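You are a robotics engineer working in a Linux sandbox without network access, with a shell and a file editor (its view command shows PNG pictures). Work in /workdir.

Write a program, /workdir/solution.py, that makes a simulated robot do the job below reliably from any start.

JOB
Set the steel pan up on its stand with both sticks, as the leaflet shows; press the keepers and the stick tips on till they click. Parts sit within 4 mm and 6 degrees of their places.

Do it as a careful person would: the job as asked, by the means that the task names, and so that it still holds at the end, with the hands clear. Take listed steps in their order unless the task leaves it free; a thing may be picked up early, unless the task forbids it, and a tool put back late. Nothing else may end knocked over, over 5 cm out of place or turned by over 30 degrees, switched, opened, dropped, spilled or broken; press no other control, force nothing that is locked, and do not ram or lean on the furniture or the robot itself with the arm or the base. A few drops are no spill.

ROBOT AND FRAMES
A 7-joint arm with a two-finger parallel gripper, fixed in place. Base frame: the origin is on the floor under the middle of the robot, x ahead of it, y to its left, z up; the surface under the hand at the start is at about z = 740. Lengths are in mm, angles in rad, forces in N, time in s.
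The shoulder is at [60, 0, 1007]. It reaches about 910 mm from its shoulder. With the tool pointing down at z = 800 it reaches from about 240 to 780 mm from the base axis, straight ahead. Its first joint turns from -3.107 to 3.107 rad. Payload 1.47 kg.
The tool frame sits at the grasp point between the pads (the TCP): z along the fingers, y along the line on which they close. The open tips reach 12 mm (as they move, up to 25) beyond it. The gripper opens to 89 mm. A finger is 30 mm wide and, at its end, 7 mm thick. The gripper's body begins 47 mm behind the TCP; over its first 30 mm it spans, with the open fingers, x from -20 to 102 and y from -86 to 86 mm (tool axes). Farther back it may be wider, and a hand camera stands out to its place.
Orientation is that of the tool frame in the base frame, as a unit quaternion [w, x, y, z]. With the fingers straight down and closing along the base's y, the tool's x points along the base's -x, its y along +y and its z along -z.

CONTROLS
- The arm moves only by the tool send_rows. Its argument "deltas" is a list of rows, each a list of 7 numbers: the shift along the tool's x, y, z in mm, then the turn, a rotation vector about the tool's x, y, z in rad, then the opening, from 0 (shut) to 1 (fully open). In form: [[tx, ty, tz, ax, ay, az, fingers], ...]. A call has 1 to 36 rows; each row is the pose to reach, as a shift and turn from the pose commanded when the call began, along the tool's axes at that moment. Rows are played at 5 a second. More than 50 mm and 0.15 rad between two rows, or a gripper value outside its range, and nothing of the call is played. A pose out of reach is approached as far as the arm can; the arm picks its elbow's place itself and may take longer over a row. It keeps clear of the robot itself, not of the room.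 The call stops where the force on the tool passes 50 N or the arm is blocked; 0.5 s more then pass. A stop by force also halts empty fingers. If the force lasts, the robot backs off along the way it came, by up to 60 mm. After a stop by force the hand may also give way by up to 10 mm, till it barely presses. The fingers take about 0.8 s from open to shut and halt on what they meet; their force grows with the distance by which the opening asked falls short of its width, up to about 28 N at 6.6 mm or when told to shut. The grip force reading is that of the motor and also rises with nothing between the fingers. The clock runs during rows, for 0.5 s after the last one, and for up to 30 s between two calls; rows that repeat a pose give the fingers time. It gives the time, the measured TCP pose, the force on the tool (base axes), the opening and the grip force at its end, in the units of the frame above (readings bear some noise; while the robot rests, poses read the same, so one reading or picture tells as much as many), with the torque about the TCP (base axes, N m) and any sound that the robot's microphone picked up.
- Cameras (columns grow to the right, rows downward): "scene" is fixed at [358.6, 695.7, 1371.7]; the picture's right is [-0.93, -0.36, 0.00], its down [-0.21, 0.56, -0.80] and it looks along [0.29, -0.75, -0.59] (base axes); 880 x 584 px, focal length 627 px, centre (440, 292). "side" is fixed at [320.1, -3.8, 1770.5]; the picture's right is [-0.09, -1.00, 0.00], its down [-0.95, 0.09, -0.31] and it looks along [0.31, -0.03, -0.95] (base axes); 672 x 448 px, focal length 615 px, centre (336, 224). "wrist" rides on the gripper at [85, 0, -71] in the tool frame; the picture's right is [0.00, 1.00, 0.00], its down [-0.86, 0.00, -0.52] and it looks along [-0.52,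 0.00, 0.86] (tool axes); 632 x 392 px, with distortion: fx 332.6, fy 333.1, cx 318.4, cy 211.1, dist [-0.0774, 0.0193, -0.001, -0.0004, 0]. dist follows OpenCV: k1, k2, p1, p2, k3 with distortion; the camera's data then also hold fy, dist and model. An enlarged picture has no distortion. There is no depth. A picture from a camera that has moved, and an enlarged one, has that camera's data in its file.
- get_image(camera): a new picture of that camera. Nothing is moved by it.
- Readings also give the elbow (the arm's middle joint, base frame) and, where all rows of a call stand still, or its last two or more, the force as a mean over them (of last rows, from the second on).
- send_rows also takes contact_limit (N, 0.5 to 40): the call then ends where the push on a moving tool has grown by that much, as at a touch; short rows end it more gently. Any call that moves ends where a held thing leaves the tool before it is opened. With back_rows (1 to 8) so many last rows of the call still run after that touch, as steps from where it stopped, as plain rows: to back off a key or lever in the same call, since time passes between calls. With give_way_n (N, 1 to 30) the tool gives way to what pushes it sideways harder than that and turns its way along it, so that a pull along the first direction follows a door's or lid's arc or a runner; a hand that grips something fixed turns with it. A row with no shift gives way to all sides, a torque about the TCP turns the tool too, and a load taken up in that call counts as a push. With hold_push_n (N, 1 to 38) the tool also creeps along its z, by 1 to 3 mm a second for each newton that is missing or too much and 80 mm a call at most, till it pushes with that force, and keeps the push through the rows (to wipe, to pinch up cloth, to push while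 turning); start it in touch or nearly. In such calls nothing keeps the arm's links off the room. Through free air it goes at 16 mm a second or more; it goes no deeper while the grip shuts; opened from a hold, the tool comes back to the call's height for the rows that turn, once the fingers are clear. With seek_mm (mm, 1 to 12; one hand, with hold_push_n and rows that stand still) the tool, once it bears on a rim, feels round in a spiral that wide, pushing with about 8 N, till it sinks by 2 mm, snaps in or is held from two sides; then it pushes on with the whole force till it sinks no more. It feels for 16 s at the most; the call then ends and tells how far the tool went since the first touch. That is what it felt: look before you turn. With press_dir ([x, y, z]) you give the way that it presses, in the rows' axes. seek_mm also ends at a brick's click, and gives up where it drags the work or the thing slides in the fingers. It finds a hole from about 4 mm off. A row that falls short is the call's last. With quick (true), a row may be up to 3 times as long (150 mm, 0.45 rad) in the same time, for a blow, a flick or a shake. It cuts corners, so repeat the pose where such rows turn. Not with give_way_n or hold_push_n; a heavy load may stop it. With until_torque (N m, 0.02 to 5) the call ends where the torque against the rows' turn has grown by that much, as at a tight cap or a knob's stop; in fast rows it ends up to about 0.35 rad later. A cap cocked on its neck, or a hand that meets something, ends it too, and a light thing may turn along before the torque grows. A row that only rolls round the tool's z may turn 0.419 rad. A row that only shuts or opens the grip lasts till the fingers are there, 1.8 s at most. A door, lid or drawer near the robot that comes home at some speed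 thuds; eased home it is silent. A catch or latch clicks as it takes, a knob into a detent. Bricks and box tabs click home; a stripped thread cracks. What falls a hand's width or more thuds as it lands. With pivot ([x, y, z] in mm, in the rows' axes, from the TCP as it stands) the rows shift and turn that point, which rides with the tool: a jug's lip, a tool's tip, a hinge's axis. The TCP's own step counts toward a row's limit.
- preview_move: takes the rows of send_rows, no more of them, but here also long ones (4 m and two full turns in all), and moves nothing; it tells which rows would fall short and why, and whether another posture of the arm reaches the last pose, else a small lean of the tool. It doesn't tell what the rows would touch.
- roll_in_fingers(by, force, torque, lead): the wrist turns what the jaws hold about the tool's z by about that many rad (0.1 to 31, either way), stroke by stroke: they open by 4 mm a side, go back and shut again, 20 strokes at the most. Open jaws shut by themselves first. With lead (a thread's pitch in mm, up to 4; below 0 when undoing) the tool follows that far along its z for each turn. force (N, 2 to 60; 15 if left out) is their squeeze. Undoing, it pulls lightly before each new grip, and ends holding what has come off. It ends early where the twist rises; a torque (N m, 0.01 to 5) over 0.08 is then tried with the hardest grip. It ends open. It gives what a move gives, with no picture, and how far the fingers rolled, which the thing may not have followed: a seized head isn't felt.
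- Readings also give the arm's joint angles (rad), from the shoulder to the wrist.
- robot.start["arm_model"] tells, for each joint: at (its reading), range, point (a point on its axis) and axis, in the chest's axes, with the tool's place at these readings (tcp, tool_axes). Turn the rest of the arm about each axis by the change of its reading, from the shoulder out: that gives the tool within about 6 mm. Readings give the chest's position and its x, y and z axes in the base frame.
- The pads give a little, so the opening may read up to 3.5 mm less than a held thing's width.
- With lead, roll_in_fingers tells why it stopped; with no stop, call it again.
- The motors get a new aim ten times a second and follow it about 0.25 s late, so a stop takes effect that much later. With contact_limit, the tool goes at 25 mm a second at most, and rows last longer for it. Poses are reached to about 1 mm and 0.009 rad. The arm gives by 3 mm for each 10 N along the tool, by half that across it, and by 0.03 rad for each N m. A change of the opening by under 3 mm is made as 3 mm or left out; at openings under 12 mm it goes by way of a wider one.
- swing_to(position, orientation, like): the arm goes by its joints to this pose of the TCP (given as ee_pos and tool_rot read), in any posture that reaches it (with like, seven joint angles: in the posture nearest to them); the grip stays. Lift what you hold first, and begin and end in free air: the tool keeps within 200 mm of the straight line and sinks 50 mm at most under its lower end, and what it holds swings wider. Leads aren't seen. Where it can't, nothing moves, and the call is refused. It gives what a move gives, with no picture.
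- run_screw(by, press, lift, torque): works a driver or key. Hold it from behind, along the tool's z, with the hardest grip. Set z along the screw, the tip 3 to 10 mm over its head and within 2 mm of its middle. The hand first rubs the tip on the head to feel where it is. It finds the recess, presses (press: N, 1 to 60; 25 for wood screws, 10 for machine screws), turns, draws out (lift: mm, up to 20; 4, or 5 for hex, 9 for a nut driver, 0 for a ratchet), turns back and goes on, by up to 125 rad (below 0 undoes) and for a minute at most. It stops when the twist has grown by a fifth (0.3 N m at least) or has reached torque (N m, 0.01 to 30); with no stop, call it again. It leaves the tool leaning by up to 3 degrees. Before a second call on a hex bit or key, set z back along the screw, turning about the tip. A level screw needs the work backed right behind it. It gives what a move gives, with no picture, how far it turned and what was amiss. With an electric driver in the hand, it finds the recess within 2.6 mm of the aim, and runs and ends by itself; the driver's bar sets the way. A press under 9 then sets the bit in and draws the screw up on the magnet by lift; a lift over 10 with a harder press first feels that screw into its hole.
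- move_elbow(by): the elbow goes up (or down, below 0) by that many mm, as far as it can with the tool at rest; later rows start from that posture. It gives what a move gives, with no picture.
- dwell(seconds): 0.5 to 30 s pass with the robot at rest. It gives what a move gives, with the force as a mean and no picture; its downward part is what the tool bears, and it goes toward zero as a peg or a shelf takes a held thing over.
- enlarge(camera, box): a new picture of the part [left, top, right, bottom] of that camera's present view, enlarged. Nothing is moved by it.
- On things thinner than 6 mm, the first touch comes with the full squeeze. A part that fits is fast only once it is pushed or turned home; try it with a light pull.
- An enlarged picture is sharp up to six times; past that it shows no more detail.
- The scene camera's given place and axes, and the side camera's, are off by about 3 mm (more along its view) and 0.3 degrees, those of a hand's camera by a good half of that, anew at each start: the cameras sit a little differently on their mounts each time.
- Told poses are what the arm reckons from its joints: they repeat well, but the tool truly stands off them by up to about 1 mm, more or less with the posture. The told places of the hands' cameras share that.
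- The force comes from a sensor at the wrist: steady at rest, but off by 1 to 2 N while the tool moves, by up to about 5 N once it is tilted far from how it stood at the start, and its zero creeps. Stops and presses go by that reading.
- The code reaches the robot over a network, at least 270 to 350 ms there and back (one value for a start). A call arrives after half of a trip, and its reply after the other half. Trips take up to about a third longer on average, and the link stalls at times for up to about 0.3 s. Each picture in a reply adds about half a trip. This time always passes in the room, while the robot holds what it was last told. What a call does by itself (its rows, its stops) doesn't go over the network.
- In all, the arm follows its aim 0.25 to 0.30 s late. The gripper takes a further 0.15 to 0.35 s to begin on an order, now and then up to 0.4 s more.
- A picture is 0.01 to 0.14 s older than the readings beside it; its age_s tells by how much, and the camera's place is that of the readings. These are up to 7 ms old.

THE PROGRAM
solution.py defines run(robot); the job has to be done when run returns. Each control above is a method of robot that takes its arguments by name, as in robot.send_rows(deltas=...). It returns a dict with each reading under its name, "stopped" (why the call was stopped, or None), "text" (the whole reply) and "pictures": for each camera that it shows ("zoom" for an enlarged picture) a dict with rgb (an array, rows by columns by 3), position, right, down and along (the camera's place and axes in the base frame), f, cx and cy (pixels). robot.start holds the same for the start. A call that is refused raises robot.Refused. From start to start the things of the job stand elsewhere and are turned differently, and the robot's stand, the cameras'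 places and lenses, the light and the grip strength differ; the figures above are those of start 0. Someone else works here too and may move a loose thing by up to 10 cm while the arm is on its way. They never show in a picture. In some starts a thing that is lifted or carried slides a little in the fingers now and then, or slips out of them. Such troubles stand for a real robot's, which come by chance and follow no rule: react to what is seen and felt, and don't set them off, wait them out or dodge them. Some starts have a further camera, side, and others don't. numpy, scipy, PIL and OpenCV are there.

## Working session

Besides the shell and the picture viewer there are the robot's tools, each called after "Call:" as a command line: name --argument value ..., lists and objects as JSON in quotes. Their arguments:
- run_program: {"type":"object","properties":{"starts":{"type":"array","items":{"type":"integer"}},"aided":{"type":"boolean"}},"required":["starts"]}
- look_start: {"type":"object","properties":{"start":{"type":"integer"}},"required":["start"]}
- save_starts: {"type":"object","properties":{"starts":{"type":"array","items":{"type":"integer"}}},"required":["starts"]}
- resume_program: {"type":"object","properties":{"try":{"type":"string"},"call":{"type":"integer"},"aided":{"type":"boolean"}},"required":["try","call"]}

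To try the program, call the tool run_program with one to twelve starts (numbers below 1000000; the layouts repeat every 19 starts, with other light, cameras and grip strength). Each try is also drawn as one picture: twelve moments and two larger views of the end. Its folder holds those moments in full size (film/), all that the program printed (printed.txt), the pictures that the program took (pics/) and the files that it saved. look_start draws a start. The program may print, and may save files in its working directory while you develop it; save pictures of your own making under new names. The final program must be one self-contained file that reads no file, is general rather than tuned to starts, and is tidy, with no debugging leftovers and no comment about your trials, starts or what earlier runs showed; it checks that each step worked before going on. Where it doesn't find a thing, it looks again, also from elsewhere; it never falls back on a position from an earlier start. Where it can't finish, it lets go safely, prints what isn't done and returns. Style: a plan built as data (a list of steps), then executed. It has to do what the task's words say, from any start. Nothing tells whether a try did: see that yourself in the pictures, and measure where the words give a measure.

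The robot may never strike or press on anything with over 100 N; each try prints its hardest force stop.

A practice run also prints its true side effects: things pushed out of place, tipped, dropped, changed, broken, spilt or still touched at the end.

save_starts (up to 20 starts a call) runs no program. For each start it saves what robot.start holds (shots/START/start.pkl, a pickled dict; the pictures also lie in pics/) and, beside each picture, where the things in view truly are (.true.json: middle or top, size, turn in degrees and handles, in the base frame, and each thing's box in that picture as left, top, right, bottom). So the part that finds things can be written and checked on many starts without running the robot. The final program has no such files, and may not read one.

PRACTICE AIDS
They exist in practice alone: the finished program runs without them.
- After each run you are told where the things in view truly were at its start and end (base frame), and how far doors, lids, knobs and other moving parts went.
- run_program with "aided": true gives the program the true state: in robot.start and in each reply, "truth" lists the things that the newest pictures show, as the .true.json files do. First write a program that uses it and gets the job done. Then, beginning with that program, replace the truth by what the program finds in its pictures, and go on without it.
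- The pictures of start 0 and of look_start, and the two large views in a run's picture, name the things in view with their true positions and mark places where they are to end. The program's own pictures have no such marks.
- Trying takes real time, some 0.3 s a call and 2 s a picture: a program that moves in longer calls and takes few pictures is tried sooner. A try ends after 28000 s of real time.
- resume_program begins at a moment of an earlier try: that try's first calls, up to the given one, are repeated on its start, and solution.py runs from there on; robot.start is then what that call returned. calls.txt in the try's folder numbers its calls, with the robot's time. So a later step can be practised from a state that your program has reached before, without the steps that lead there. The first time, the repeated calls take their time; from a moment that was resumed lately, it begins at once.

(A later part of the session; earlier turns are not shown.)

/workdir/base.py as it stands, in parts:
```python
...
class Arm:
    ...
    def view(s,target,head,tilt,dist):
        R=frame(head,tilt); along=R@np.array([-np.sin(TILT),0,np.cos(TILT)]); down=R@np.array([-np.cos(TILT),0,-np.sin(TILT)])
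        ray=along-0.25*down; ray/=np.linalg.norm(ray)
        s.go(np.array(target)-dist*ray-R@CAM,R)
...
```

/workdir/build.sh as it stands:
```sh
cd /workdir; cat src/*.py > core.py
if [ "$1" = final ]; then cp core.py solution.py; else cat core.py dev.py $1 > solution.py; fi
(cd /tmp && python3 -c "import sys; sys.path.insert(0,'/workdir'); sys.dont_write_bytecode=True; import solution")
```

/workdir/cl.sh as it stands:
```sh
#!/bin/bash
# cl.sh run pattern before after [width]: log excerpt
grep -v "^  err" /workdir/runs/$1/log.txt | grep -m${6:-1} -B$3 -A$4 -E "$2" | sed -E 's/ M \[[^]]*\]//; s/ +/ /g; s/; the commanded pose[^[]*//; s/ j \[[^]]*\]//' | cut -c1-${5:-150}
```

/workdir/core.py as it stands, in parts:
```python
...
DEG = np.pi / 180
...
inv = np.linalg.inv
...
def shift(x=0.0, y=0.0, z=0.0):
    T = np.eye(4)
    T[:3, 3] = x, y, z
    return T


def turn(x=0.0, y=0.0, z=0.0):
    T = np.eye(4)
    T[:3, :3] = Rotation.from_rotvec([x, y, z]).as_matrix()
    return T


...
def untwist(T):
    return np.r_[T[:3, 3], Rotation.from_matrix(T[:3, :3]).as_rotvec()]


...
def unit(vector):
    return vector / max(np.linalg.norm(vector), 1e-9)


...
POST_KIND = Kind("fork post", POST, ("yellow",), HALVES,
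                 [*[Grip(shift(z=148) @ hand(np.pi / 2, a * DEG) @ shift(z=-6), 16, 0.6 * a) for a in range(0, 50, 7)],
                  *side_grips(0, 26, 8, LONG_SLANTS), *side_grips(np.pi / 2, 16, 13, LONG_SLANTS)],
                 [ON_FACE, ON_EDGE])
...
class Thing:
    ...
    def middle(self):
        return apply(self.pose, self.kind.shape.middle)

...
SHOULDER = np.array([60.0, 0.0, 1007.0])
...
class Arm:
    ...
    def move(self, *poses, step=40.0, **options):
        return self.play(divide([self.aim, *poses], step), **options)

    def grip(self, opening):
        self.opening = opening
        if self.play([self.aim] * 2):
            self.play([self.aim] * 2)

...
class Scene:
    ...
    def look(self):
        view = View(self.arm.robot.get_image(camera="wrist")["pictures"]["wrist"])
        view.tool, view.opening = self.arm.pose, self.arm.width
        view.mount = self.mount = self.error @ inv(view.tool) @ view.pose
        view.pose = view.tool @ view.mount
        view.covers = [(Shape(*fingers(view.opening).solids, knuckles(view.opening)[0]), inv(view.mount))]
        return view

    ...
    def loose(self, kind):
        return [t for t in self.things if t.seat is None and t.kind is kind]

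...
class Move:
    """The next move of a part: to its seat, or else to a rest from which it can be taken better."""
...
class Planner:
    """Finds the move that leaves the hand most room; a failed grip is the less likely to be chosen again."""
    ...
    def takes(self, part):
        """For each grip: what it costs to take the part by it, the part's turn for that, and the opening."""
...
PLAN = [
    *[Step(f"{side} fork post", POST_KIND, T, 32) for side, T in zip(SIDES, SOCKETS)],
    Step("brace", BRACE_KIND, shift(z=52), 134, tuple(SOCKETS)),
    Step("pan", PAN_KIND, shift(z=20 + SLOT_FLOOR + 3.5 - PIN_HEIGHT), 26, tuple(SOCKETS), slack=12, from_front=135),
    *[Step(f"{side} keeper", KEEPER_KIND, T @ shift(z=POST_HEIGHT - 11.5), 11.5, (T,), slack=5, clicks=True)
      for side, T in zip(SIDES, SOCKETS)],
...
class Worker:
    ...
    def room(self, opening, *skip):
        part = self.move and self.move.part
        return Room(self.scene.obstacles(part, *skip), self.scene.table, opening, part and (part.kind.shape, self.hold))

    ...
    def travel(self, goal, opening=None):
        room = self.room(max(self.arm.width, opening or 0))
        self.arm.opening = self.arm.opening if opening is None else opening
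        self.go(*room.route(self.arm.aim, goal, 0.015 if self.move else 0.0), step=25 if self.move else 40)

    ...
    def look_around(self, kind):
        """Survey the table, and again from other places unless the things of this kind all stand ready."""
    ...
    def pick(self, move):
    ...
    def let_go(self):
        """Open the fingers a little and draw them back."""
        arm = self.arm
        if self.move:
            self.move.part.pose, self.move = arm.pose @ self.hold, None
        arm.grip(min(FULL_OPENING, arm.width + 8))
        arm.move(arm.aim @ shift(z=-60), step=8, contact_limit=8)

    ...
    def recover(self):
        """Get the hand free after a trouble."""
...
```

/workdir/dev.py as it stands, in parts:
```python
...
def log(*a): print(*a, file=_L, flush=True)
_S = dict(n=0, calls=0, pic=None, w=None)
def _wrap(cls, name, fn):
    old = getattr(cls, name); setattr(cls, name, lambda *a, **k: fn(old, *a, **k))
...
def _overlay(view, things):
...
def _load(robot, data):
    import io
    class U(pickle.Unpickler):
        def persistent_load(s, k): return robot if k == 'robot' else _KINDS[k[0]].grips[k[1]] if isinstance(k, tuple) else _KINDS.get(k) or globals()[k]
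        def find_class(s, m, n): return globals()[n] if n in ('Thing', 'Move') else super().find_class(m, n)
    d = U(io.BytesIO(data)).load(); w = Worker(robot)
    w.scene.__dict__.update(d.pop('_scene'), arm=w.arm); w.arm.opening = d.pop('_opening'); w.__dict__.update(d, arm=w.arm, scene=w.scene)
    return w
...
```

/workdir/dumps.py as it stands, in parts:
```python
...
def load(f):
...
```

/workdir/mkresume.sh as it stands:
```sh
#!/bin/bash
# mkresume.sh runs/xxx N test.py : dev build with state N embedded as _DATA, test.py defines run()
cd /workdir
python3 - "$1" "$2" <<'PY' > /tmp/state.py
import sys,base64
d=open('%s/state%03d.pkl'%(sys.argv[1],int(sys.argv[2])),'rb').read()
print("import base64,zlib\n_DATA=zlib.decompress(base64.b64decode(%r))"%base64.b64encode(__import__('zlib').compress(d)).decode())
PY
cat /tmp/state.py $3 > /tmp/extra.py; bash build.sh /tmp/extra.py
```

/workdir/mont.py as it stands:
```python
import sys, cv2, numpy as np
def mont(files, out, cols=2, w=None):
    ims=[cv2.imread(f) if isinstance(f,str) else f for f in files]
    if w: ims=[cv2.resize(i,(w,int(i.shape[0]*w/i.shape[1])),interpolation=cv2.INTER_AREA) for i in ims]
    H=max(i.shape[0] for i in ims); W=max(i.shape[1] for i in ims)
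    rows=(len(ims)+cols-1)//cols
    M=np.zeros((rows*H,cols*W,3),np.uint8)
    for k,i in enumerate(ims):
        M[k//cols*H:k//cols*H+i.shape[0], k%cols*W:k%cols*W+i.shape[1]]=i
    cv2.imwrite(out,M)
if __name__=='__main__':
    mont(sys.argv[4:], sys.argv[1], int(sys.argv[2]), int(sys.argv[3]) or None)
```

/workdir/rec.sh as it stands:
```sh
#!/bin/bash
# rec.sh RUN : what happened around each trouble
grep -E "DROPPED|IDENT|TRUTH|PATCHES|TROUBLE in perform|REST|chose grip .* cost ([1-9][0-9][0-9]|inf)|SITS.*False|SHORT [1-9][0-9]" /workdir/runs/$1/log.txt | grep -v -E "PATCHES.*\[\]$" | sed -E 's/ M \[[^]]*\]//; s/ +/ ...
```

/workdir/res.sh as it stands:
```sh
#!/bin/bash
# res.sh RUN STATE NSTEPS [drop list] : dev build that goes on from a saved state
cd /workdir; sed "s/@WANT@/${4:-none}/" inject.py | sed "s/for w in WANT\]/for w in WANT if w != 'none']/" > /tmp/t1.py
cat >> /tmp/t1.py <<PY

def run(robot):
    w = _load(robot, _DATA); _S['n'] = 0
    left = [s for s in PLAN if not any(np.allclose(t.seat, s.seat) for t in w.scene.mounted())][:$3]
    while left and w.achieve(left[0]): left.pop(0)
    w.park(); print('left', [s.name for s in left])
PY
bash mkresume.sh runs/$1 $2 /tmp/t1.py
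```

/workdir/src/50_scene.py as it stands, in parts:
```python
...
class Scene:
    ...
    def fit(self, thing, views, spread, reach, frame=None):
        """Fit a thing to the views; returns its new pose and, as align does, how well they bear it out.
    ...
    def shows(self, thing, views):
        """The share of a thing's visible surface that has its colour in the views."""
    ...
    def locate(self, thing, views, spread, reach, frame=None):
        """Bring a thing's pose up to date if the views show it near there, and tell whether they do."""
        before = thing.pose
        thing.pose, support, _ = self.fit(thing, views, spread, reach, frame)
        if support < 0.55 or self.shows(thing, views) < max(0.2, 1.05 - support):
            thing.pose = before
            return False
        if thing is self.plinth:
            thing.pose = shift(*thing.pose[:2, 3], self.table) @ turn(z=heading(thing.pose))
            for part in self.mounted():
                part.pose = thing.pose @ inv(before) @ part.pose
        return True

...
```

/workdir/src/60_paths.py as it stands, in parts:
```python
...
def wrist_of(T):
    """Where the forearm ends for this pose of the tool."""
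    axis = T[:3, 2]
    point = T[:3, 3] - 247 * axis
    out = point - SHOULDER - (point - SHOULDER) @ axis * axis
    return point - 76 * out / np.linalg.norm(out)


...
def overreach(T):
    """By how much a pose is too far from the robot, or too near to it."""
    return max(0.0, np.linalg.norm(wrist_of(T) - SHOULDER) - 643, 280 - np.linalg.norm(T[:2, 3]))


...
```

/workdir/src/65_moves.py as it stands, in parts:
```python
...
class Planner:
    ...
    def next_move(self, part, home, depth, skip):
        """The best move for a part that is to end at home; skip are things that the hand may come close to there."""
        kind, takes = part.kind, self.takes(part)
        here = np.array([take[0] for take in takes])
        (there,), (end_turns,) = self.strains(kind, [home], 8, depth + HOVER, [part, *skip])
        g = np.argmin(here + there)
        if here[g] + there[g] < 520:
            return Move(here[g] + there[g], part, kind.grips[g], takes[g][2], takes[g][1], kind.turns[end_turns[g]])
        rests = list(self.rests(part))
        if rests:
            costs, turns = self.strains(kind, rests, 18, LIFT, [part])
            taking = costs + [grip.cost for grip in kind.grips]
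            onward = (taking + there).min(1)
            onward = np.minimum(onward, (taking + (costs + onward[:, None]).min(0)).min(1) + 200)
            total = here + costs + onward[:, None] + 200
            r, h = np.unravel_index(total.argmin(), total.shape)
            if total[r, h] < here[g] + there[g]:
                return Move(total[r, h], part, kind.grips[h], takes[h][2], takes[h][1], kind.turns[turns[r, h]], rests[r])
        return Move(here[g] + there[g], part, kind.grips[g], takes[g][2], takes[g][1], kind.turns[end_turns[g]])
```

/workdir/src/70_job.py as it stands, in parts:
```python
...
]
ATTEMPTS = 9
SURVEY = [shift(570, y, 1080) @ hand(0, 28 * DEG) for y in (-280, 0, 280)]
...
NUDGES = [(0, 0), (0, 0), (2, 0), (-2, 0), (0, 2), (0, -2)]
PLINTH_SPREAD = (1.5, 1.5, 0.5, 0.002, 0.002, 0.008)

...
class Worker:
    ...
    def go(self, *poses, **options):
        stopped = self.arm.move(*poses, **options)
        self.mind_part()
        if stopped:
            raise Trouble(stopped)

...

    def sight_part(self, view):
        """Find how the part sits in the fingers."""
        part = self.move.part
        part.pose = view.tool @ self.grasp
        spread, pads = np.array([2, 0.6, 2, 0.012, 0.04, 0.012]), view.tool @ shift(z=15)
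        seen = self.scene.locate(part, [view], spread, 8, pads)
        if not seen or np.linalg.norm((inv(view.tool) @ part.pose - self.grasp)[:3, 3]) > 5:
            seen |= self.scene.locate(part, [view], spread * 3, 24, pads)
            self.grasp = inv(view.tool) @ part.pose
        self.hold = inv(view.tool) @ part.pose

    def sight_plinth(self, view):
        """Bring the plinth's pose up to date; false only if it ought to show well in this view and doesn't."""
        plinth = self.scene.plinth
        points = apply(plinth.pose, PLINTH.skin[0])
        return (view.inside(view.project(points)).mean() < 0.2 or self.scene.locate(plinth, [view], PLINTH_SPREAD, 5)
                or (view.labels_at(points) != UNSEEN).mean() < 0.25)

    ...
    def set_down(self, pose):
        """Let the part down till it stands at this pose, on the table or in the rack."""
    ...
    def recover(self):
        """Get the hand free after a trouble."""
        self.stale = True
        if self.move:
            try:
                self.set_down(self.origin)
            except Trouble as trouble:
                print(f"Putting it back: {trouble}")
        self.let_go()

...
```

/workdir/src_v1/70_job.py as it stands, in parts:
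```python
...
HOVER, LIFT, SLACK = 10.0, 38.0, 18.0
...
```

```bash
cd /workdir && ./rec.sh 024_start2
```

```text
 PATCHES fork post [[622, 186, 763]]
 IDENT [4, 5, 6, 7] fork post near [622 186 763] -> (([625.4, 190.1, 754.3]), 'up', ([-1 , 0.03, -0.07]), 'z axis', ([-0.94, -0.34, -0.07])) 2.2s 0.81/173 0.50/7 0.80/164 0.60/38 0.31/-119 0.25/-111 0
 TRUTH [([626, 191, 754], 86), ([581, -144, 843], 0)]
 chose grip 19 cost 542 [595 179 770] tilt 5 cam +0.1 j [0 0.6 0 ] over 0 -> REST up [-1 0 0] [383 400 767] tilt 0 cam +0.0 j [0 0.6 0.9] over 0
 IDENT [16, 17, 18, 19] fork post near [415 400 747] -> (([416.1, 400 , 748 ]), 'up', ([-1., 0., -0]), 'z axis', ([ 1 , -0.01, -0 ])) 2.2s 0.95/261 0.83/169 0.57/38 0.56/51 0.42/-9 0.18/-135 0.23/-179
 TRUTH [([416, 401, 748], 90), ([581, -144, 843], 0)]
 chose grip 12 cost 161 [477 400 770] tilt 35 cam -0.6 j [0.3 1.6 0.5] over 0 -> seat [558 56 904] tilt 55 cam +0.8 j [0.9 1.4 2.3] over 0
 TROUBLE in perform the fork post is not where it was
 PATCHES fork post [[440, 393, 758]]
 IDENT [24, 25, 26, 27] fork post near [440 393 758] -> (([416.2, 399.9, 748 ]), 'up', ([-1., -0., 0]), 'z axis', ([ 1 , -0.01, 0 ])) 2.2s 0.96/230 0.69/102 0.48/-5 0.82/152 0.65/67 0.24/-148 0.14/-15
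 TRUTH [([416, 401, 748], 90), ([581, -144, 843], 0)]
 chose grip 12 cost 161 [477 399 769] tilt 35 cam -0.6 j [0.3 1.6 0.5] over 0 -> seat [558 56 904] tilt 55 cam +0.8 j [0.9 1.4 2.3] over 0
 TROUBLE in perform the fork post is not where it was
 PATCHES fork post [[440, 393, 758]]
 IDENT [37, 38, 39, 40] fork post near [440 393 758] -> (([415.5, 400 , 748 ]), 'up', ([-1., -0., 0]), 'z axis', ([ 1 , -0.01, 0 ])) 2.1s 0.95/229 0.65/65 0.82/153 0.49/-0 0.62/55 0.19/-124 0.13/-185 
 TRUTH [([416, 401, 748], 90), ([581, -144, 843], 0)]
 chose grip 12 cost 221 [477 398 769] tilt 35 cam -0.6 j [0.3 1.6 0.5] over 0 -> seat [558 56 904] tilt 55 cam +0.8 j [0.9 1.4 2.3] over 0
 TROUBLE in perform the fork post is not where it was
 PATCHES fork post [[440, 393, 758]]
 IDENT [50, 51, 52, 53] fork post near [440 393 758] -> (([416.1, 400 , 748 ]), 'up', ([-1., 0., 0]), 'z axis', ([ 1 , -0.01, 0 ])) 2.2s 0.96/231 0.66/68 0.35/-5 0.82/158 0.64/61 0.27/-136 0.20/-128 0
 TRUTH [([416, 401, 748], 90), ([581, -144, 843], 0)]
 chose grip 13 cost 258 [477 398 769] tilt 35 cam +0.6 j [0.3 1.6 2.6] over 0 -> seat [553 99 904] tilt 55 cam -0.8 j [0.8 1.5 0.8] over 0
 TROUBLE in perform the fork post has left the fingers
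 PATCHES fork post [[459, 307, 758]]
 IDENT [64, 65, 66, 67] fork post near [459 307 758] -> (([446.9, 312.6, 753 ]), 'up', ([0., 1., 0]), 'z axis', ([ 0.96, -0.28, 0 ])) 2.1s 0.95/227 0.86/184 0.54/26 0.54/20 0.39/-19 0.21/-116 0.22/-11
 TRUTH [([447, 313, 753], 90), ([581, -144, 843], 0)]
 chose grip 30 cost 534 [444 312 766] tilt 0 cam -0.0 j [0 0.6 1 ] over 0 -> REST up [0 1 0] [412 432 767] tilt 0 cam +0.0 j [0 0.7 1.4] over 0
 IDENT [76, 77, 78, 79] fork post near [415 430 752] -> (([415.8, 430.2, 753 ]), 'up', ([0., 1., 0]), 'z axis', ([ 0.87, -0.5 , 0 ])) 2.3s 0.94/263 0.89/207 0.53/37 0.52/33 0.23/-116 0.19/-133 0.15/-1
 TRUTH [([415, 431, 753], 90), ([581, -144, 843], 0)]
 chose grip 25 cost 176 [471 398 768] tilt 55 cam +0.8 j [0.8 1.6 2.4] over 0 -> seat [570 79 907] tilt 35 cam -0.6 j [0 1.9 0 ] over 0
 TROUBLE in perform the fork post has left the fingers
 PATCHES fork post [[485, 294, 776]]
 IDENT [85, 86, 87, 88] fork post near [485 294 776] -> (([476.6, 303.6, 748 ]), 'up', ([-1., 0., 0]), 'z axis', ([ 0.29, -0.96, 0 ])) 2.3s 0.83/182 0.95/259 0.53/-14 0.54/8 0.23/-138 0.20/-142 0.23/-
 TRUTH [([476, 304, 748], 90), ([581, -144, 843], 0)]
 chose grip 11 cost 169 [495 242 769] tilt 45 cam +0.7 j [1 1 2.4] over 0 -> seat [554 98 906] tilt 45 cam -0.7 j [0.7 1.4 0.9] over 0
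 SHORT 29.4
 SHORT 25.7
 SHORT 25.3
 SHORT 25.5
 SHORT 25.0
 SHORT 25.3
 TROUBLE in perform the left fork post doesn't go in
 PATCHES fork post [[514, 206, 863], [473, 177, 746]]
 IDENT [120, 121, 122, 123] fork post near [514 206 863] -> (([517 , 210.9, 842.2]), 'up', ([ 0., -0., 1]), 'z axis', ([0., 0., 1])) 2.3s 0.91/181 0.52/-35 0.21/-182 0.16/-209 0.18/-82 0.26/-90 0.14/-
 TRUTH [([517, 212, 843], 0), ([573, -5, 843], 0)]
 PATCHES stick tip [[511, 272, 754]]
 IDENT [124, 125, 126, 127] stick tip near [511 272 754] -> (([508.5, 273.2, 750.5]), 'up', ([-0., 0., 1]), 'z axis', ([-0., 0., 1])) 1.4s 0.99/33 0.87/25 0.74/20 0.71/18 0.70/21 0.78/21
 TRUTH [([640, 251, 750], 0), ([508, 274, 750], 0)]
```

```bash
cd /workdir && ./cl.sh 024_start2 "SHORT 25.3" 8 22 170 | tail -32; echo; ./cl.sh 024_start2 "TROUBLE in pick" 6 0 150; echo ; ./cl.sh 024_start2 "left the tool" 7 0 170 2
```

```text
 see [105] fork post OK [-3.3 1.7 -0.5] [0.7 1.3 0. ] sup 0.78 col 0.83 at [555. 78.7 801.9]
 see [105] plinth OK [ 0. 0.2 -0.3] [-0. 0. -0.] sup 0.99 col 0.85 at [568.7 -34.3 740. ]
 mv 732s [552.5, 99.6, 950.3] F [0.1, 0.5, 0.9] w 25.9 28.1 
 see [106] fork post OK [-4.7 1.5 -0.6] [0.5 1.8 0.1] sup 0.82 col 0.81 at [555.2 78.6 801.8]
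 see [106] fork post OK [-0.8 0.1 -0. ] [0. 0.5 0.4] sup 0.82 col 0.81 at [555.2 79.4 801.8]
 see [106] plinth OK [-0. -0.1 -0.3] [-0. 0. 0.] sup 1.00 col 0.87 at [568.7 -34.3 740. ]
 mv 734s [551.8, 99.6, 949.9] F [0.5, -0.4, -0.2] w 25.9 28.3 
 mv 738s [554.4, 99.5, 933.3] F [0.3, -0.8, 1.4] w 25.9 28.1 stopped in row 12: touch 
 SHORT 25.3
 mv 740s [553.8, 100.3, 950.3] F [-0.5, -0.2, 0.2] w 25.9 28.2 
 see [107] fork post OK [-1.4 -0.5 -0.1] [-0. 0.6 -0. ] sup 0.81 col 0.82 at [555.1 79.4 802. ]
 see [107] plinth OK [-0.1 -0.1 -0.3] [-0. 0. -0.] sup 0.99 col 0.85 at [568.5 -34.2 740. ]
 mv 742s [551.9, 101.1, 949.7] F [1.0, 0.4, 0.0] w 25.9 27.5 
 see [108] fork post OK [-1.6 -0.3 0.3] [0. 0.6 0. ] sup 0.84 col 0.83 at [554.8 79.3 802. ]
 see [108] plinth OK [ 0. -0.1 -0.3] [0. 0. 0.] sup 0.99 col 0.82 at [568.4 -34.3 740. ]
 mv 746s [550.9, 100.7, 933.0] F [1.3, -0.1, 0.4] w 25.9 28.0 stopped in row 12: touch 
 SHORT 25.5
 mv 748s [549.7, 99.2, 949.9] F [0.6, 0.2, 0.1] w 26.4 27.6 
 see [109] fork post OK [-3.2 2.4 0.5] [1. 1.2 0. ] sup 0.81 col 0.81 at [554.5 78.5 802.5]
 see [109] plinth OK [ 0. -0. -0.3] [-0. 0. 0.] sup 1.00 col 0.84 at [568.4 -34.3 740. ]
 mv 750s [551.9, 99.8, 949.7] F [0.8, 0.6, 0.5] w 26.4 28.4 
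 see [110] fork post OK [-4.4 2.3 -2.2] [1.1 1.9 0. ] sup 0.87 col 0.83 at [554.6 78.8 799.7]
 see [110] fork post OK [-0.9 0.3 -0. ] [0.1 0.6 0.9] sup 0.90 col 0.82 at [554.8 79.7 799.7]
 see [110] plinth OK [-0. -0.1 -0.3] [-0. 0. 0.1] sup 1.00 col 0.85 at [568.3 -34.3 740. ]
 mv 752s [552.5, 101.9, 951.5] F [1.3, 0.4, 0.0] w 26.4 27.6 
 see [111] fork post OK [-1.8 0.3 2.5] [0.3 0.6 0. ] sup 0.87 col 0.82 at [554.7 79.1 804.7]
 see [111] plinth OK [ 0.1 -0.1 -0.2] [-0. 0. -0.] sup 1.00 col 0.85 at [568.2 -34.3 740. ]
 mv 754s [552.5, 101.2, 948.4] F [1.2, 0.4, 0.5] w 26.4 28.1 
 see [112] fork post OK [-3.7 0.5 2.4] [ 0.1 1.3 -0. ] sup 0.83 col 0.81 at [554.9 78.6 801.8]
 see [112] plinth OK [ 0. 0.1 -0.2] [-0. 0. -0.] sup 1.00 col 0.88 at [568.3 -34.4 740. ]
 mv 756s [552.3, 101.3, 948.4] F [1.1, 0.9, 0.6] w 26.4 27.9 

PERFORM left fork post cpu 16
 chose grip 12 cost 161 [477. 400. 770.] tilt 35 cam -0.6 over 0 -> seat [558. 56. 904.] tilt 55 cam +0.8 j [0.9 1.4 2.3] over 0
PICK cpu 16
 route [[411, 343, 858], [439, 357, 848], [467, 371, 839], [496, 384, 830]] gap 30
 mv 222s [496.2, 385.2, 829.6] F [-0.1, -0.2, 0.8] w 44.5 0.1 
 see [20] fork post NO [ 0.3 0.2 -0.4] [-0. 0. 0.] sup 0.92 col 0.16 at [333.1 400.5 748. ]
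 TROUBLE in pick the fork post is not where it was

 mv 444s [477.8, 400.0, 769.0] F [-0.6, 0.1, 0.6] w 44.0 0.1 
 mv 446s [478.0, 399.9, 769.0] F [-0.7, -0.1, 0.5] w 25.9 28.2 
 mv 448s [477.2, 400.1, 806.9] F [-0.5, 0.1, -0.5] w 25.9 27.9 
WILL DROP []
STATE 138 insert
INSERT left fork post cpu 44
 route [[500, 273, 871], [516, 175, 921], [553, 99, 954]] gap 7
 mv 450s [499.8, 270.6, 871.0] F [-0.6, 0.3, 0.6] w 0.0 23.1 stopped in row 7: the held thing left the tool
--
 see [81] fork post OK [ 0.2 0.3 -0.4] [0. 0.1 0. ] sup 0.93 col 0.54 at [343.2 472. 752.5]
 mv 595s [468.8, 399.2, 766.8] F [-0.8, -0.1, 0.4] w 33.9 0.1 
 mv 597s [469.4, 399.1, 767.4] F [-0.5, -0.4, 0.7] w 16.0 28.3 
 mv 600s [469.6, 399.0, 805.4] F [-0.5, -0.2, 0.3] w 16.0 28.0 
STATE 194 insert
INSERT left fork post cpu 60
 route [[472, 325, 838], [472, 266, 869], [478, 220, 897], [498, 180, 921], [530, 135, 941], [570, 79, 957]] gap 12
 mv 603s [475.0, 247.4, 880.0] F [-0.6, -0.3, 0.7] w 0.0 21.3 stopped in row 10: the held thing left the tool
```

```bash
cd /workdir && ./cl.sh 024_start2 "TROUBLE in perform the left fork post doesn't go" 5 16 190; python3 mont.py /tmp/a.png 3 600 runs/024_start2/o020.jpg runs/024_start2/o059.jpg runs/024_start2/o106.jpg
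```

```text
 mv 769s [552.8, 101.6, 947.6] F [1.7, 0.9, 0.8] w 26.4 27.9 
 mv 773s [553.5, 99.0, 930.5] F [1.6, 0.5, 0.9] w 26.4 27.8 stopped in row 12: touch 
 SHORT 25.3
 mv 775s [551.9, 100.5, 947.2] F [1.0, 0.4, 0.2] w 26.4 28.4 
 TROUBLE in insert the left fork post doesn't go in
 TROUBLE in perform the left fork post doesn't go in
STATE 284 recover
RECOVER cpu 73
SET_DOWN cpu 73
 route [[496, 244, 947], [496, 244, 811]] gap 9
 mv 779s [494.5, 245.6, 911.6] F [-0.5, 0.3, 0.6] w 0.0 22.5 stopped in row 15: the held thing left the tool
 TROUBLE in set_down the fork post has left the fingers
 mv 780s [494.7, 245.2, 911.6] F [-0.5, -0.4, 0.2] w 8.0 0.0 
 mv 784s [506.7, 215.5, 962.5] F [-0.5, -0.5, 0.4] w 8.0 0.2 
STATE 287 perform
PERFORM left fork post cpu 73
 route [[503, 162, 992], [498, 108, 1021], [494, 54, 1051], [490, 0, 1080]] gap 30
 mv 788s [489.1, -0.5, 1080.0] F [-0.7, -0.3, 0.5] w 8.0 0.0 
 mv 790s [490.1, -0.2, 1079.8] F [-0.6, -0.2, 0.3] w 8.0 0.0 
LOOK_AROUND fork post cpu 73
 route [[570, -280, 1080]] gap 30
 mv 793s [571.8, -279.2, 1080.6] F [-0.6, -0.1, 0.9] w 88.8 0.1 
```

View /tmp/a.png

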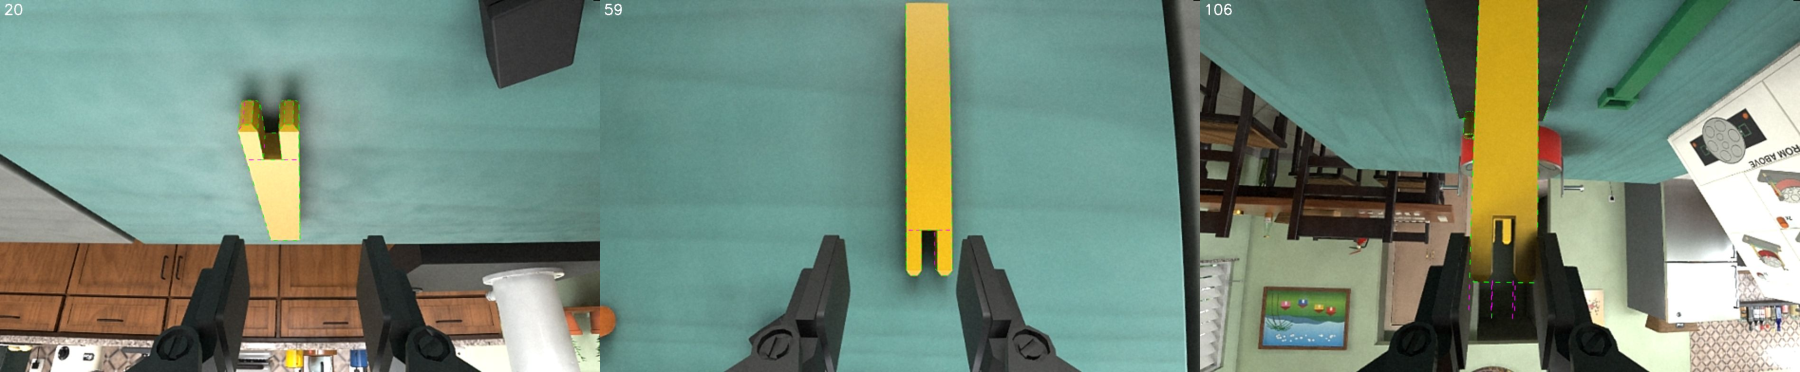

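```bash
cd /workdir && ./cl.sh 024_start2 "SHORT 29.4" 22 0 150 | grep -v plinth; python3 mont.py /tmp/a.png 3 600 runs/024_start2/o090.jpg runs/024_start2/o091.jpg runs/024_start2/o093.jpg
```

```text
PICK cpu 69
 route [[401, -243, 1012], [423, -155, 973], [445, -68, 935], [466, 19, 897], [488, 106, 859], [510, 193, 820]] gap 30
 mv 689s [510.1, 193.1, 819.1] F [-0.4, -0.5, 0.6] w 44.0 0.2 
 see [94] fork post OK [-0. 0.8 -1. ] [ 0.2 0. -0. ] sup 0.92 col 0.95 at [453.3 383.1 747.6]
 mv 691s [501.2, 224.8, 788.7] F [-0.4, -0.9, 0.4] w 44.0 0.1 
 see [95] fork post OK [-0. -0.1 -0.1] [-0. 0. 0.] sup 0.95 col 0.94 at [453.2 383.1 747.6]
 mv 694s [495.4, 244.4, 768.4] F [-0.3, -0.7, 0.8] w 44.0 0.1 
 mv 696s [495.4, 244.0, 768.5] F [-0.4, -0.5, 0.7] w 25.9 27.7 
 mv 699s [495.2, 244.0, 806.8] F [-0.5, -0.8, 0.1] w 25.9 27.8 
STATE 231 insert
INSERT left fork post cpu 70
 route [[554, 98, 956]] gap 7
 mv 702s [553.9, 97.1, 955.8] F [-0.2, -0.2, 0.3] w 25.9 27.6 
 see [96] fork post OK [-2.1 -1.4 0. ] [-0.4 1.1 0.1] sup 0.98 col 0.93 at [554.5 78.6 809.9]
 mv 704s [553.7, 98.4, 946.5] F [-0.5, -0.5, 0.9] w 25.9 27.7 
 see [97] fork post OK [-1.8 -0.8 -0.1] [-0.3 1. 0.1] sup 0.96 col 0.94 at [556.3 77.3 800.9]
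 mv 706s [553.8, 98.5, 947.6] F [-0.6, 0.0, 0.3] w 25.9 28.2 
 see [98] fork post OK [-1. -0.9 -0.4] [-0.5 0.7 -0. ] sup 0.98 col 0.95 at [556.5 76.9 801.7]
 mv 710s [553.0, 99.1, 935.3] F [-0.3, -0.3, 1.1] w 25.9 28.3 stopped in row 11: touch 
 SHORT 29.4
```

View /tmp/a.png

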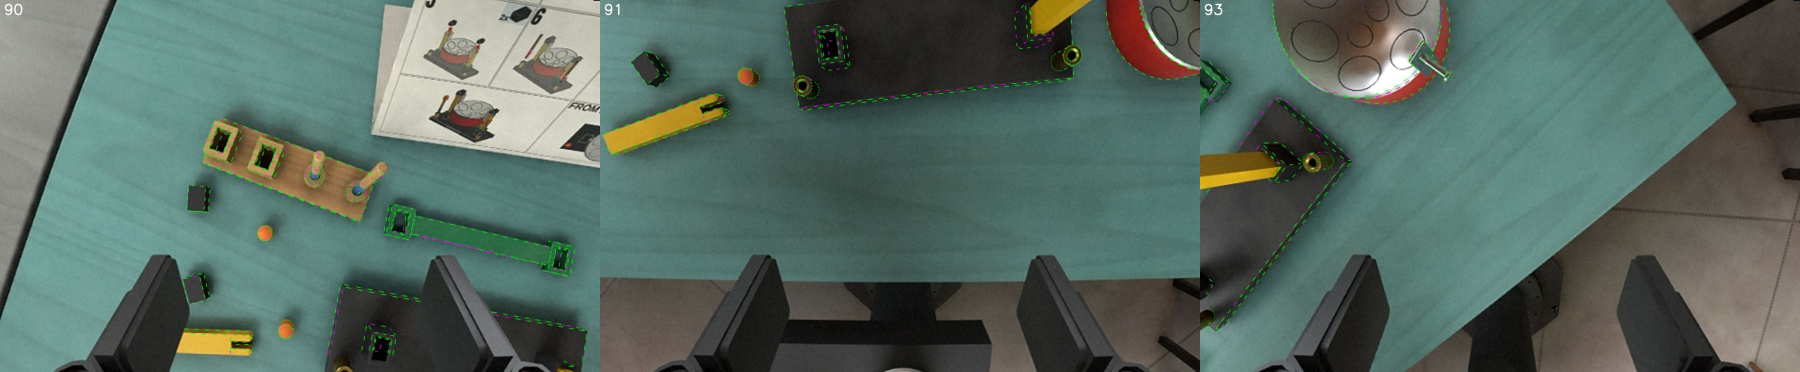

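```bash
cd /workdir && python3 mont.py /tmp/a.png 3 600 runs/024_start2/o096.jpg runs/024_start2/o098.jpg runs/024_start2/o099.jpg; ./cl.sh 024_start2 "SHORT 29.4" 0 22 150 | grep -v plinth
```

```text
 SHORT 29.4
 mv 712s [552.4, 98.9, 947.6] F [-0.7, -0.3, 0.5] w 25.9 27.6 
 see [99] fork post OK [-3.2 -0.3 -4.2] [-0.3 1.5 0.1] sup 0.83 col 0.86 at [555.5 79.5 797.8]
 see [99] fork post OK [-1. -0. -0.1] [-0.1 0.7 1.1] sup 0.87 col 0.85 at [555.4 80.4 797.7]
 mv 714s [552.8, 99.5, 951.6] F [-0.3, 0.5, 0.8] w 25.9 27.9 
 see [100] fork post OK [-2.4 -0.2 -0.4] [0.1 0.8 0. ] sup 0.88 col 0.85 at [555. 79.3 801.9]
 mv 716s [552.9, 100.0, 951.2] F [-0.4, 0.4, 0.5] w 25.9 27.8 
 see [101] fork post OK [-3. 0.1 -0.2] [0.1 1.1 0. ] sup 0.88 col 0.86 at [555.1 79.2 801.8]
 mv 718s [552.8, 99.1, 950.6] F [-1.3, 0.3, 0.3] w 25.9 27.7 
 see [102] fork post OK [-4.9 1.1 -2.5] [ 0.6 1.9 -0.2] sup 0.89 col 0.83 at [556. 78.4 799.2]
 see [102] fork post OK [-0.8 -0.1 2.8] [ 0.1 0.5 -1.9] sup 0.85 col 0.83 at [555.7 79.2 802. ]
 mv 720s [552.5, 99.7, 950.7] F [-0.1, 0.4, 0.5] w 25.9 27.7 
 mv 724s [552.5, 99.3, 933.9] F [0.1, -0.3, 1.5] w 25.9 27.8 stopped in row 12: touch 
 SHORT 25.7
 mv 726s [552.1, 99.7, 950.2] F [0.2, -0.5, 0.0] w 25.9 27.8 
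 see [103] fork post OK [-1.5 0.6 -0.6] [0.4 0.5 0.1] sup 0.78 col 0.86 at [554.7 79.4 801.3]
 mv 728s [551.7, 100.0, 950.5] F [0.4, 0.8, 0.4] w 25.9 27.6 
 see [104] fork post OK [-2.6 1. -0.3] [0.5 1. 0. ] sup 0.82 col 0.83 at [554.8 79.6 802. ]
```

View /tmp/a.png

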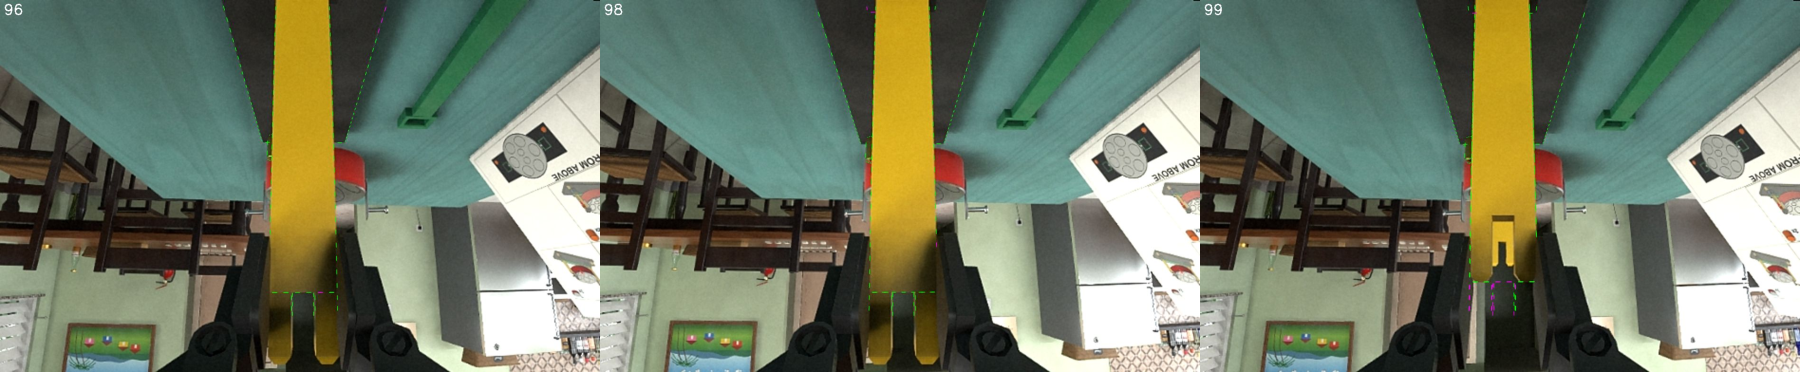

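```bash
cd /workdir && cat > slides.py <<'EOF'
import re,sys,glob,numpy as np
for d in sorted(sum([glob.glob('runs/%s_start*'%r) for r in sys.argv[1:]],[])):
    out=[]; ins=None; 
    for l in open(d+'/log.txt'):
        if l.startswith('INSERT'): ins=l.split(' cpu')[0][7:]; first=True; out.append('.')
        if l.startswith(('CHECK','RECOVER')): ins=None
        if ins and 'left the tool' in l and 'thud' in l or ins and 'left the tool' in l and ' w 0.0' in l: out.append('[%s OUT]'%ins)
        m=re.match(r'  see \[\d+\] ([a-z ]+) (OK|NO) \[([^]]*)\] \[([^]]*)\]',l)
        if ins and m and ins.endswith(m[1]) and first:
            first=False; v=np.array(m[3].split(),float)
            if abs(v[2])>2.6 or m[2]=='NO': out.append('[%s %s z%.0f]'%(ins[-6:],m[2],v[2]))
    print(d[5:],''.join(out))
EOF
python3 slides.py 019 020 021 022
```

```text
019_start9 
020_start11 ..........
020_start12 ..........
020_start13 ...........
020_start14 .[right fork post  OUT].
020_start15 ..........
020_start16 ..........
020_start17 ..........
020_start18 ..........
020_start3 ...........
020_start5 ..........
020_start6 .[right fork post  OUT].
020_start7 ..........
021_start14 ....[pan OK z-4]......[left stick tip OUT].[ck tip NO z0]
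021_start17 ...[brace OUT]........
021_start6 ....[pan OK z-9]......
022_start0 ...[k post OK z3]........
022_start1 ..
022_start2 ..
```

```bash
cd /workdir && python3 - <<'EOF'
p='src/70_job.py'; s=open(p).read()
a=s.index('    def sight_part'); b=s.index('    def sight_plinth')
s=s[:a]+'''    def sight_part(self, view):
        """Find how the part sits in the fingers, where it may have slid."""
        scene, part, pads = self.scene, self.move.part, view.tool @ shift(z=15)
        part.pose = view.tool @ self.grasp
        best, slid = 5 + 1.05 * scene.fit(part, [view], HELD, 8, pads)[2], None
        for slide in (4, 14, 26):
            part.pose = shift(z=-slide) @ view.tool @ self.grasp
            pose, support, merit = scene.fit(part, [view], np.multiply(HELD, 2.5), 20, pads)
            if merit > best and support > 0.7:
                best, slid = merit, inv(view.tool) @ pose
        self.grasp = self.grasp if slid is None else slid
        part.pose = view.tool @ self.grasp
        scene.locate(part, [view], HELD, 8, pads)
        self.hold = inv(view.tool) @ part.pose

'''+s[b:]
s=s.replace('''PLINTH_SPREAD = ''','''HELD = (2, 0.6, 2, 0.012, 0.04, 0.012)
PLINTH_SPREAD = ''')
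s=s.replace('''            try:
                self.set_down(self.origin)''','''            try:
                self.go(shift(z=LIFT) @ self.arm.aim, step=6)
                self.set_down(self.origin)''')
s=s.replace("ATTEMPTS = 9","ATTEMPTS = 14")
open(p,'w').write(s)
p='src/50_scene.py'; s=open(p).read()
s=s.replace("self.shows(thing, views) < max(0.2, 1.05 - support)","self.shows(thing, views) < np.interp(support, (0.55, 0.85, 0.9), (0.5, 0.2, 0))")
open(p,'w').write(s)
s=open('dev.py').read()
s+='''def _sight(old, s, view):
    _S['ident'], _S['hyp'] = True, []; g = s.grasp
    old(s, view); _S['ident'] = False; p = s.move.part
    log('  HELD', view.n, p.kind.name, ' '.join('%.2f/%.0f' % h[1:] for h in _S['hyp'][:4]), 'SLID %s' % untwist(s.grasp @ inv(g)).round(2) if g is not s.grasp else '')
    _overlay(view, [(p.kind.shape, inv(view.pose) @ p.pose, [])])
_wrap(Worker, 'sight_part', _sight)
'''
open('dev.py','w').write(s)
EOF
sed -i 's/DROPPED|IDENT/DROPPED|SLID|IDENT/' rec.sh; grep -n STATE runs/024_start2/log.txt | head -5; ./res.sh 022_start2 37 1
```

```text
2:STATE 0 perform
89:STATE 47 perform
99:STATE 49 recover
104:STATE 51 perform
155:STATE 77 recover
```

Call:
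resume_program --try "022_start2" --call 37 --aided true

```text
start 2: the program ran to its end; ended at 255 s after 62 calls; force stops 0; side effects: none; picture: runs/025_start2/film.png
truly, at the start (base frame, mm): steel pan plinth middle [569.0, -32.0, 766.0], turned -83.0 degrees; yellow fork post middle [733.0, 338.0, 835.0], turned -93.0 degrees; pan stick middle [727.0, 213.0, 819.0], turned -93.0 degrees; yellow fork post middle [730.0, 278.0, 835.0], turned -93.0 degrees; pan stick middle [724.0, 159.0, 819.0], turned -93.0 degrees; green brace middle [717.0, -22.0, 746.0], turned -85.0 degrees; steel pan middle [625.0, -338.0, 791.0], turned 13.0 degrees; black keeper middle [542.0, 314.0, 748.0], turned -57.0 degrees; orange stick tip middle [640.0, 251.0, 750.0], turned -69.0 degrees; black keeper middle [655.0, 350.0, 748.0], turned -75.0 degrees; orange stick tip middle [531.0, 189.0, 750.0], turned -76.0 degrees
truly, at the end (base frame, mm): steel pan plinth middle [569.0, -32.0, 766.0], turned -83.0 degrees; yellow fork post middle [555.0, 79.0, 843.0], turned -83.0 degrees; pan stick middle [727.0, 213.0, 819.0], turned -93.0 degrees; yellow fork post middle [581.0, -144.0, 843.0], turned -83.0 degrees; pan stick middle [729.0, 158.0, 820.0], turned -104.0 degrees; green brace middle [717.0, -22.0, 746.0], turned -85.0 degrees; steel pan middle [625.0, -338.0, 791.0], turned 13.0 degrees; black keeper middle [542.0, 314.0, 748.0], turned -57.0 degrees; orange stick tip middle [640.0, 251.0, 750.0], turned -69.0 degrees; black keeper middle [655.0, 350.0, 748.0], turned -75.0 degrees; orange stick tip middle [531.0, 189.0, 750.0], turned -76.0 degrees
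left []
```

```bash
cd /workdir && ./rec.sh 025_start2 150; grep HELD runs/025_start2/log.txt
```

```text
 PATCHES fork post [[621, 186, 763]]
 IDENT [4, 5, 6, 7] fork post near [621 186 763] -> (([625.8, 190.2, 754.4]), 'up', ([-1 , -0.03, 0.07]), 'z axis', ([0.94, 0.34, 0.07])) 2.4s 0.81/17
 TRUTH [([626, 191, 754], 86), ([581, -144, 843], 0)]
 chose grip 16 cost 539 [589 176 769] tilt 4 cam +0.1 j [0 0.6 0 ] over 0 -> REST up [-1 0 0] [ 366 -317 767] tilt 0 cam +0.0 j [0 0.5 0.2] over 0
 IDENT [16, 17, 18, 19] fork post near [ 385 -350 747] -> (([ 384.8, -350 , 748 ]), 'up', ([-1., 0., -0]), 'z axis', ([ 0.5 , -0.87, -0 ])) 2.1s 0.95/
 TRUTH [([385, -350, 748], 90), ([581, -144, 843], 0)]
 chose grip 12 cost 160 [ 415 -403 770] tilt 35 cam -0.6 j [0.1 1.7 0.1] over 0 -> seat [558 56 904] tilt 55 cam +0.8 j [0.9 1.4 2.3] over 0
  HELD 15 fork post 0.98/39 1.00/40 1.00/40 0.42/-6 
  HELD 22 fork post 0.94/52 0.94/52 0.94/52 0.59/6 
  HELD 23 fork post 0.94/56 0.94/54 0.94/52 0.58/4 
```

```bash
cd /workdir && grep -n STATE runs/025_start2/log.txt; cat > /tmp/t2.py <<'EOF'

def run(robot):
    w = _load(robot, _DATA); st = PLAN[1]
    for g in (13, 12, 11, 10, 13, 12, 11, 10):
        if w.stale: w.look_around(POST_KIND)
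        part = w.scene.loose(POST_KIND)[0]
        cost, tn, op = Planner(w.scene).takes(part)[g]
        if not np.isfinite(cost): print(g, 'no'); continue
        m = Move(0, part, POST_KIND.grips[g], op, tn, np.eye(4))
        try:
            w.pick(m); T0 = w.arm.aim
            up = min((shift(*part.middle[:2], 800) @ turn(z=a * DEG) @ m.grip.pose for a in range(0, 360, 15)), key=w.room(26).strain)
            out = []
            for T in (up, shift(z=30) @ up, up, T0):
                w.travel(T); w.sight_part(w.scene.look()); out.append(untwist(m.grip.pose @ w.hold)[:3].round(1))
            print(g, *out); w.set_down(w.origin); w.let_go()
        except Trouble as t:
            print(g, t, _S['t']); w.recover()
EOF
N=$(grep "STATE.*perform" runs/025_start2/log.txt | sed -n 2p | awk '{print $2}'); echo $N; bash mkresume.sh runs/025_start2 $N /tmp/t2.py; grep -c . runs/025_start2/calls.txt; sed -n '36,39p;82,86p' runs/025_start2/calls.txt | cut -c1-100
```

```text
2:STATE 0 perform
89:STATE 46 perform
107:STATE 53 insert
46
99
36 81.9 s send_rows
37 85.3 s send_rows
38 88.3 s send_rows
39 88.6 s get_image
82 211.4 s send_rows
83 211.7 s get_image
84 217.5 s send_rows
85 217.9 s get_image
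86 219.7 s send_rows
```

Call:
resume_program --try "025_start2" --call 83 --aided true

```text
start 2: the program ran to its end; ended at 294 s after 44 calls; force stops 0; side effects: none; picture: runs/026_start2/film.png
truly, at the start (base frame, mm): steel pan plinth middle [569.0, -32.0, 766.0], turned -83.0 degrees; yellow fork post middle [733.0, 338.0, 835.0], turned -93.0 degrees; pan stick middle [727.0, 213.0, 819.0], turned -93.0 degrees; yellow fork post middle [730.0, 278.0, 835.0], turned -93.0 degrees; pan stick middle [724.0, 159.0, 819.0], turned -93.0 degrees; green brace middle [717.0, -22.0, 746.0], turned -85.0 degrees; steel pan middle [625.0, -338.0, 791.0], turned 13.0 degrees; black keeper middle [542.0, 314.0, 748.0], turned -57.0 degrees; orange stick tip middle [640.0, 251.0, 750.0], turned -69.0 degrees; black keeper middle [655.0, 350.0, 748.0], turned -75.0 degrees; orange stick tip middle [531.0, 189.0, 750.0], turned -76.0 degrees
truly, at the end (base frame, mm): steel pan plinth middle [569.0, -32.0, 766.0], turned -83.0 degrees; yellow fork post middle [385.0, -350.0, 748.0], turned 120.0 degrees; pan stick middle [727.0, 213.0, 819.0], turned -93.0 degrees; yellow fork post middle [581.0, -144.0, 843.0], turned -83.0 degrees; pan stick middle [729.0, 158.0, 820.0], turned -104.0 degrees; green brace middle [717.0, -22.0, 746.0], turned -85.0 degrees; steel pan middle [625.0, -338.0, 791.0], turned 13.0 degrees; black keeper middle [542.0, 314.0, 748.0], turned -57.0 degrees; orange stick tip middle [640.0, 251.0, 750.0], turned -69.0 degrees; black keeper middle [655.0, 350.0, 748.0], turned -75.0 degrees; orange stick tip middle [531.0, 189.0, 750.0], turned -76.0 degrees
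13 no
12 [ 0.3  0.  -0. ] [ 0.4  0.5 -0.6] [ 0.   0.5 -0.6] [-0.8  0.2 -0.7]
11 no
10 no
13 no
12 the fingers don't get to the fork post 258.6
11 no
10 no
```

```bash
cd /workdir && ./cl.sh 026_start2 "TROUBLE in pick" 9 0 150; grep -E "STATE.*perform|chose" runs/024_start2/log.txt | cut -c1-50 | tr '\n' ';'
```

```text
 mv 249s [415.3, -403.1, 769.5] F [-0.6, 0.3, 0.6] w 34.4 0.1 
 mv 252s [431.5, -431.9, 818.1] F [-0.5, -0.3, 0.5] w 34.4 0.1 
PICK cpu 3
 route [[417, -414, 829]] gap 30
 mv 254s [418.6, -416.7, 829.3] F [-0.3, 0.0, 0.7] w 44.5 0.1 
 see [8] fork post OK [ 0. -0.1 -0.4] [-0. 0. -0.] sup 0.91 col 0.92 at [ 343.1 -277.5 747.4]
 mv 257s [423.8, -416.8, 792.1] F [-0.3, 0.1, 0.7] w 44.5 0.1 
 see [9] fork post OK [ 0. -0.3 0.1] [-0. 0. -0.] sup 0.92 col 0.85 at [ 343. -277.7 747.4]
 mv 259s [423.8, -416.8, 791.0] F [-0.2, -0.3, 0.7] w 44.5 0.0 ['out of reach, approached as far as the arm can: row 2 (row 2: joint 4 at its end (1 i
 TROUBLE in pick the fingers don't get to the fork post
STATE 0 perform;  chose grip 19 cost 542 [595. 179. 770.] tilt 5 c;STATE 47 perform;  chose grip 12 cost 161 [477. 400. 770.] tilt 35 ;STATE 51 perform;  chose grip 12 cost 161 [477. 399. 769.] tilt 35 ;STATE 79 perform;  chose grip 12 cost 221 [477. 398. 769.] tilt 35 ;STATE 107 perform;  chose grip 13 cost 258 [477. 398. 769.] tilt 35 ;STATE 141 perform;  chose grip 30 cost 534 [444. 312. 766.] tilt 0 c;STATE 187 perform;  chose grip 25 cost 176 [471. 398. 768.] tilt 55 ;STATE 197 perform;  chose grip 11 cost 169 [495. 242. 769.] tilt 45 ;STATE 287 perform;
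```

```bash
cd /workdir && grep -B3 "out of reach" runs/026_start2/log.txt | grep -v "^  err" | cut -c1-420; python3 - <<'EOF'
import pickle
d=pickle.load(open('/workdir/shots/20/start.pkl','rb')) if __import__('os').path.exists('/workdir/shots/20/start.pkl') else None
import glob
f=glob.glob('/workdir/shots/*/start.pkl')[0]; d=pickle.load(open(f,'rb'))
for j in d['arm_model']['joints'] if 'joints' in d['arm_model'] else d['arm_model']: print(j)
EOF
```

```text
  mv 257s [423.8, -416.8, 792.1] F [-0.3, 0.1, 0.7] M [-0.07, -0.06, -0.01] w 44.5 0.1 j [-0.9 -0.3  0.4  2.2  0.2]  
  see [9] fork post OK [ 0.  -0.3  0.1] [-0.  0. -0.] sup 0.92 col 0.85 at [ 343.  -277.7  747.4]
  mv 259s [423.8, -416.8, 791.0] F [-0.2, -0.3, 0.7] M [-0.02, -0.04, -0.02] w 44.5 0.0 j [-0.9 -0.3  0.4  2.2  0.2]  ['out of reach, approached as far as the arm can: row 2 (row 2: joint 4 at its end (1 is at the shoulder); short by 4.0 mm and 0.0 rad)']
--
RECOVER cpu 3
  mv 260s [423.8, -416.9, 790.2] F [-0.5, -0.3, 0.3] M [0.01, -0.08, -0.04] w 52.5 0.0 j [-0.9 -0.3  0.4  2.2  0.2]  
  mv 263s [430.7, -430.2, 815.0] F [-0.3, -0.1, 0.5] M [-0.02, -0.06, -0.02] w 52.5 0.0 j [-0.8 -0.3  0.4  2.1  0.1]  ['out of reach, approached as far as the arm can: row 5 (row 5: the arm is stretched; short by 9.0 mm and 0.0 rad)']
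at
range
point
axis
slides
tcp
tool_axes
```

```bash
cd /workdir && python3 - <<'EOF'
p='src/60_paths.py'; s=open(p).read()
s=s.replace('''    return max(0.0, np.linalg.norm(wrist_of(T) - SHOULDER) - 643, 280 - np.linalg.norm(T[:2, 3]))''','''    arm = wrist_of(T) - SHOULDER
    inward = max(0.0, -unit(arm[:2]) @ T[:2, 2])
    return max(0.0, np.linalg.norm(arm) + 40 * inward - 643, 280 - np.linalg.norm(T[:2, 3]))''')
open(p,'w').write(s)
p='src/65_moves.py'; s=open(p).read()
s=s.replace("total = here + costs + onward[:, None] + 200","onward += [np.linalg.norm(rest[:3, 3] - part.middle) / 10 for rest in rests]\n            total = here + costs + onward[:, None] + 200")
open(p,'w').write(s)
EOF
bash mkresume.sh runs/024_start2 107 /tmp/t2.py
```

```text
(no output)
```

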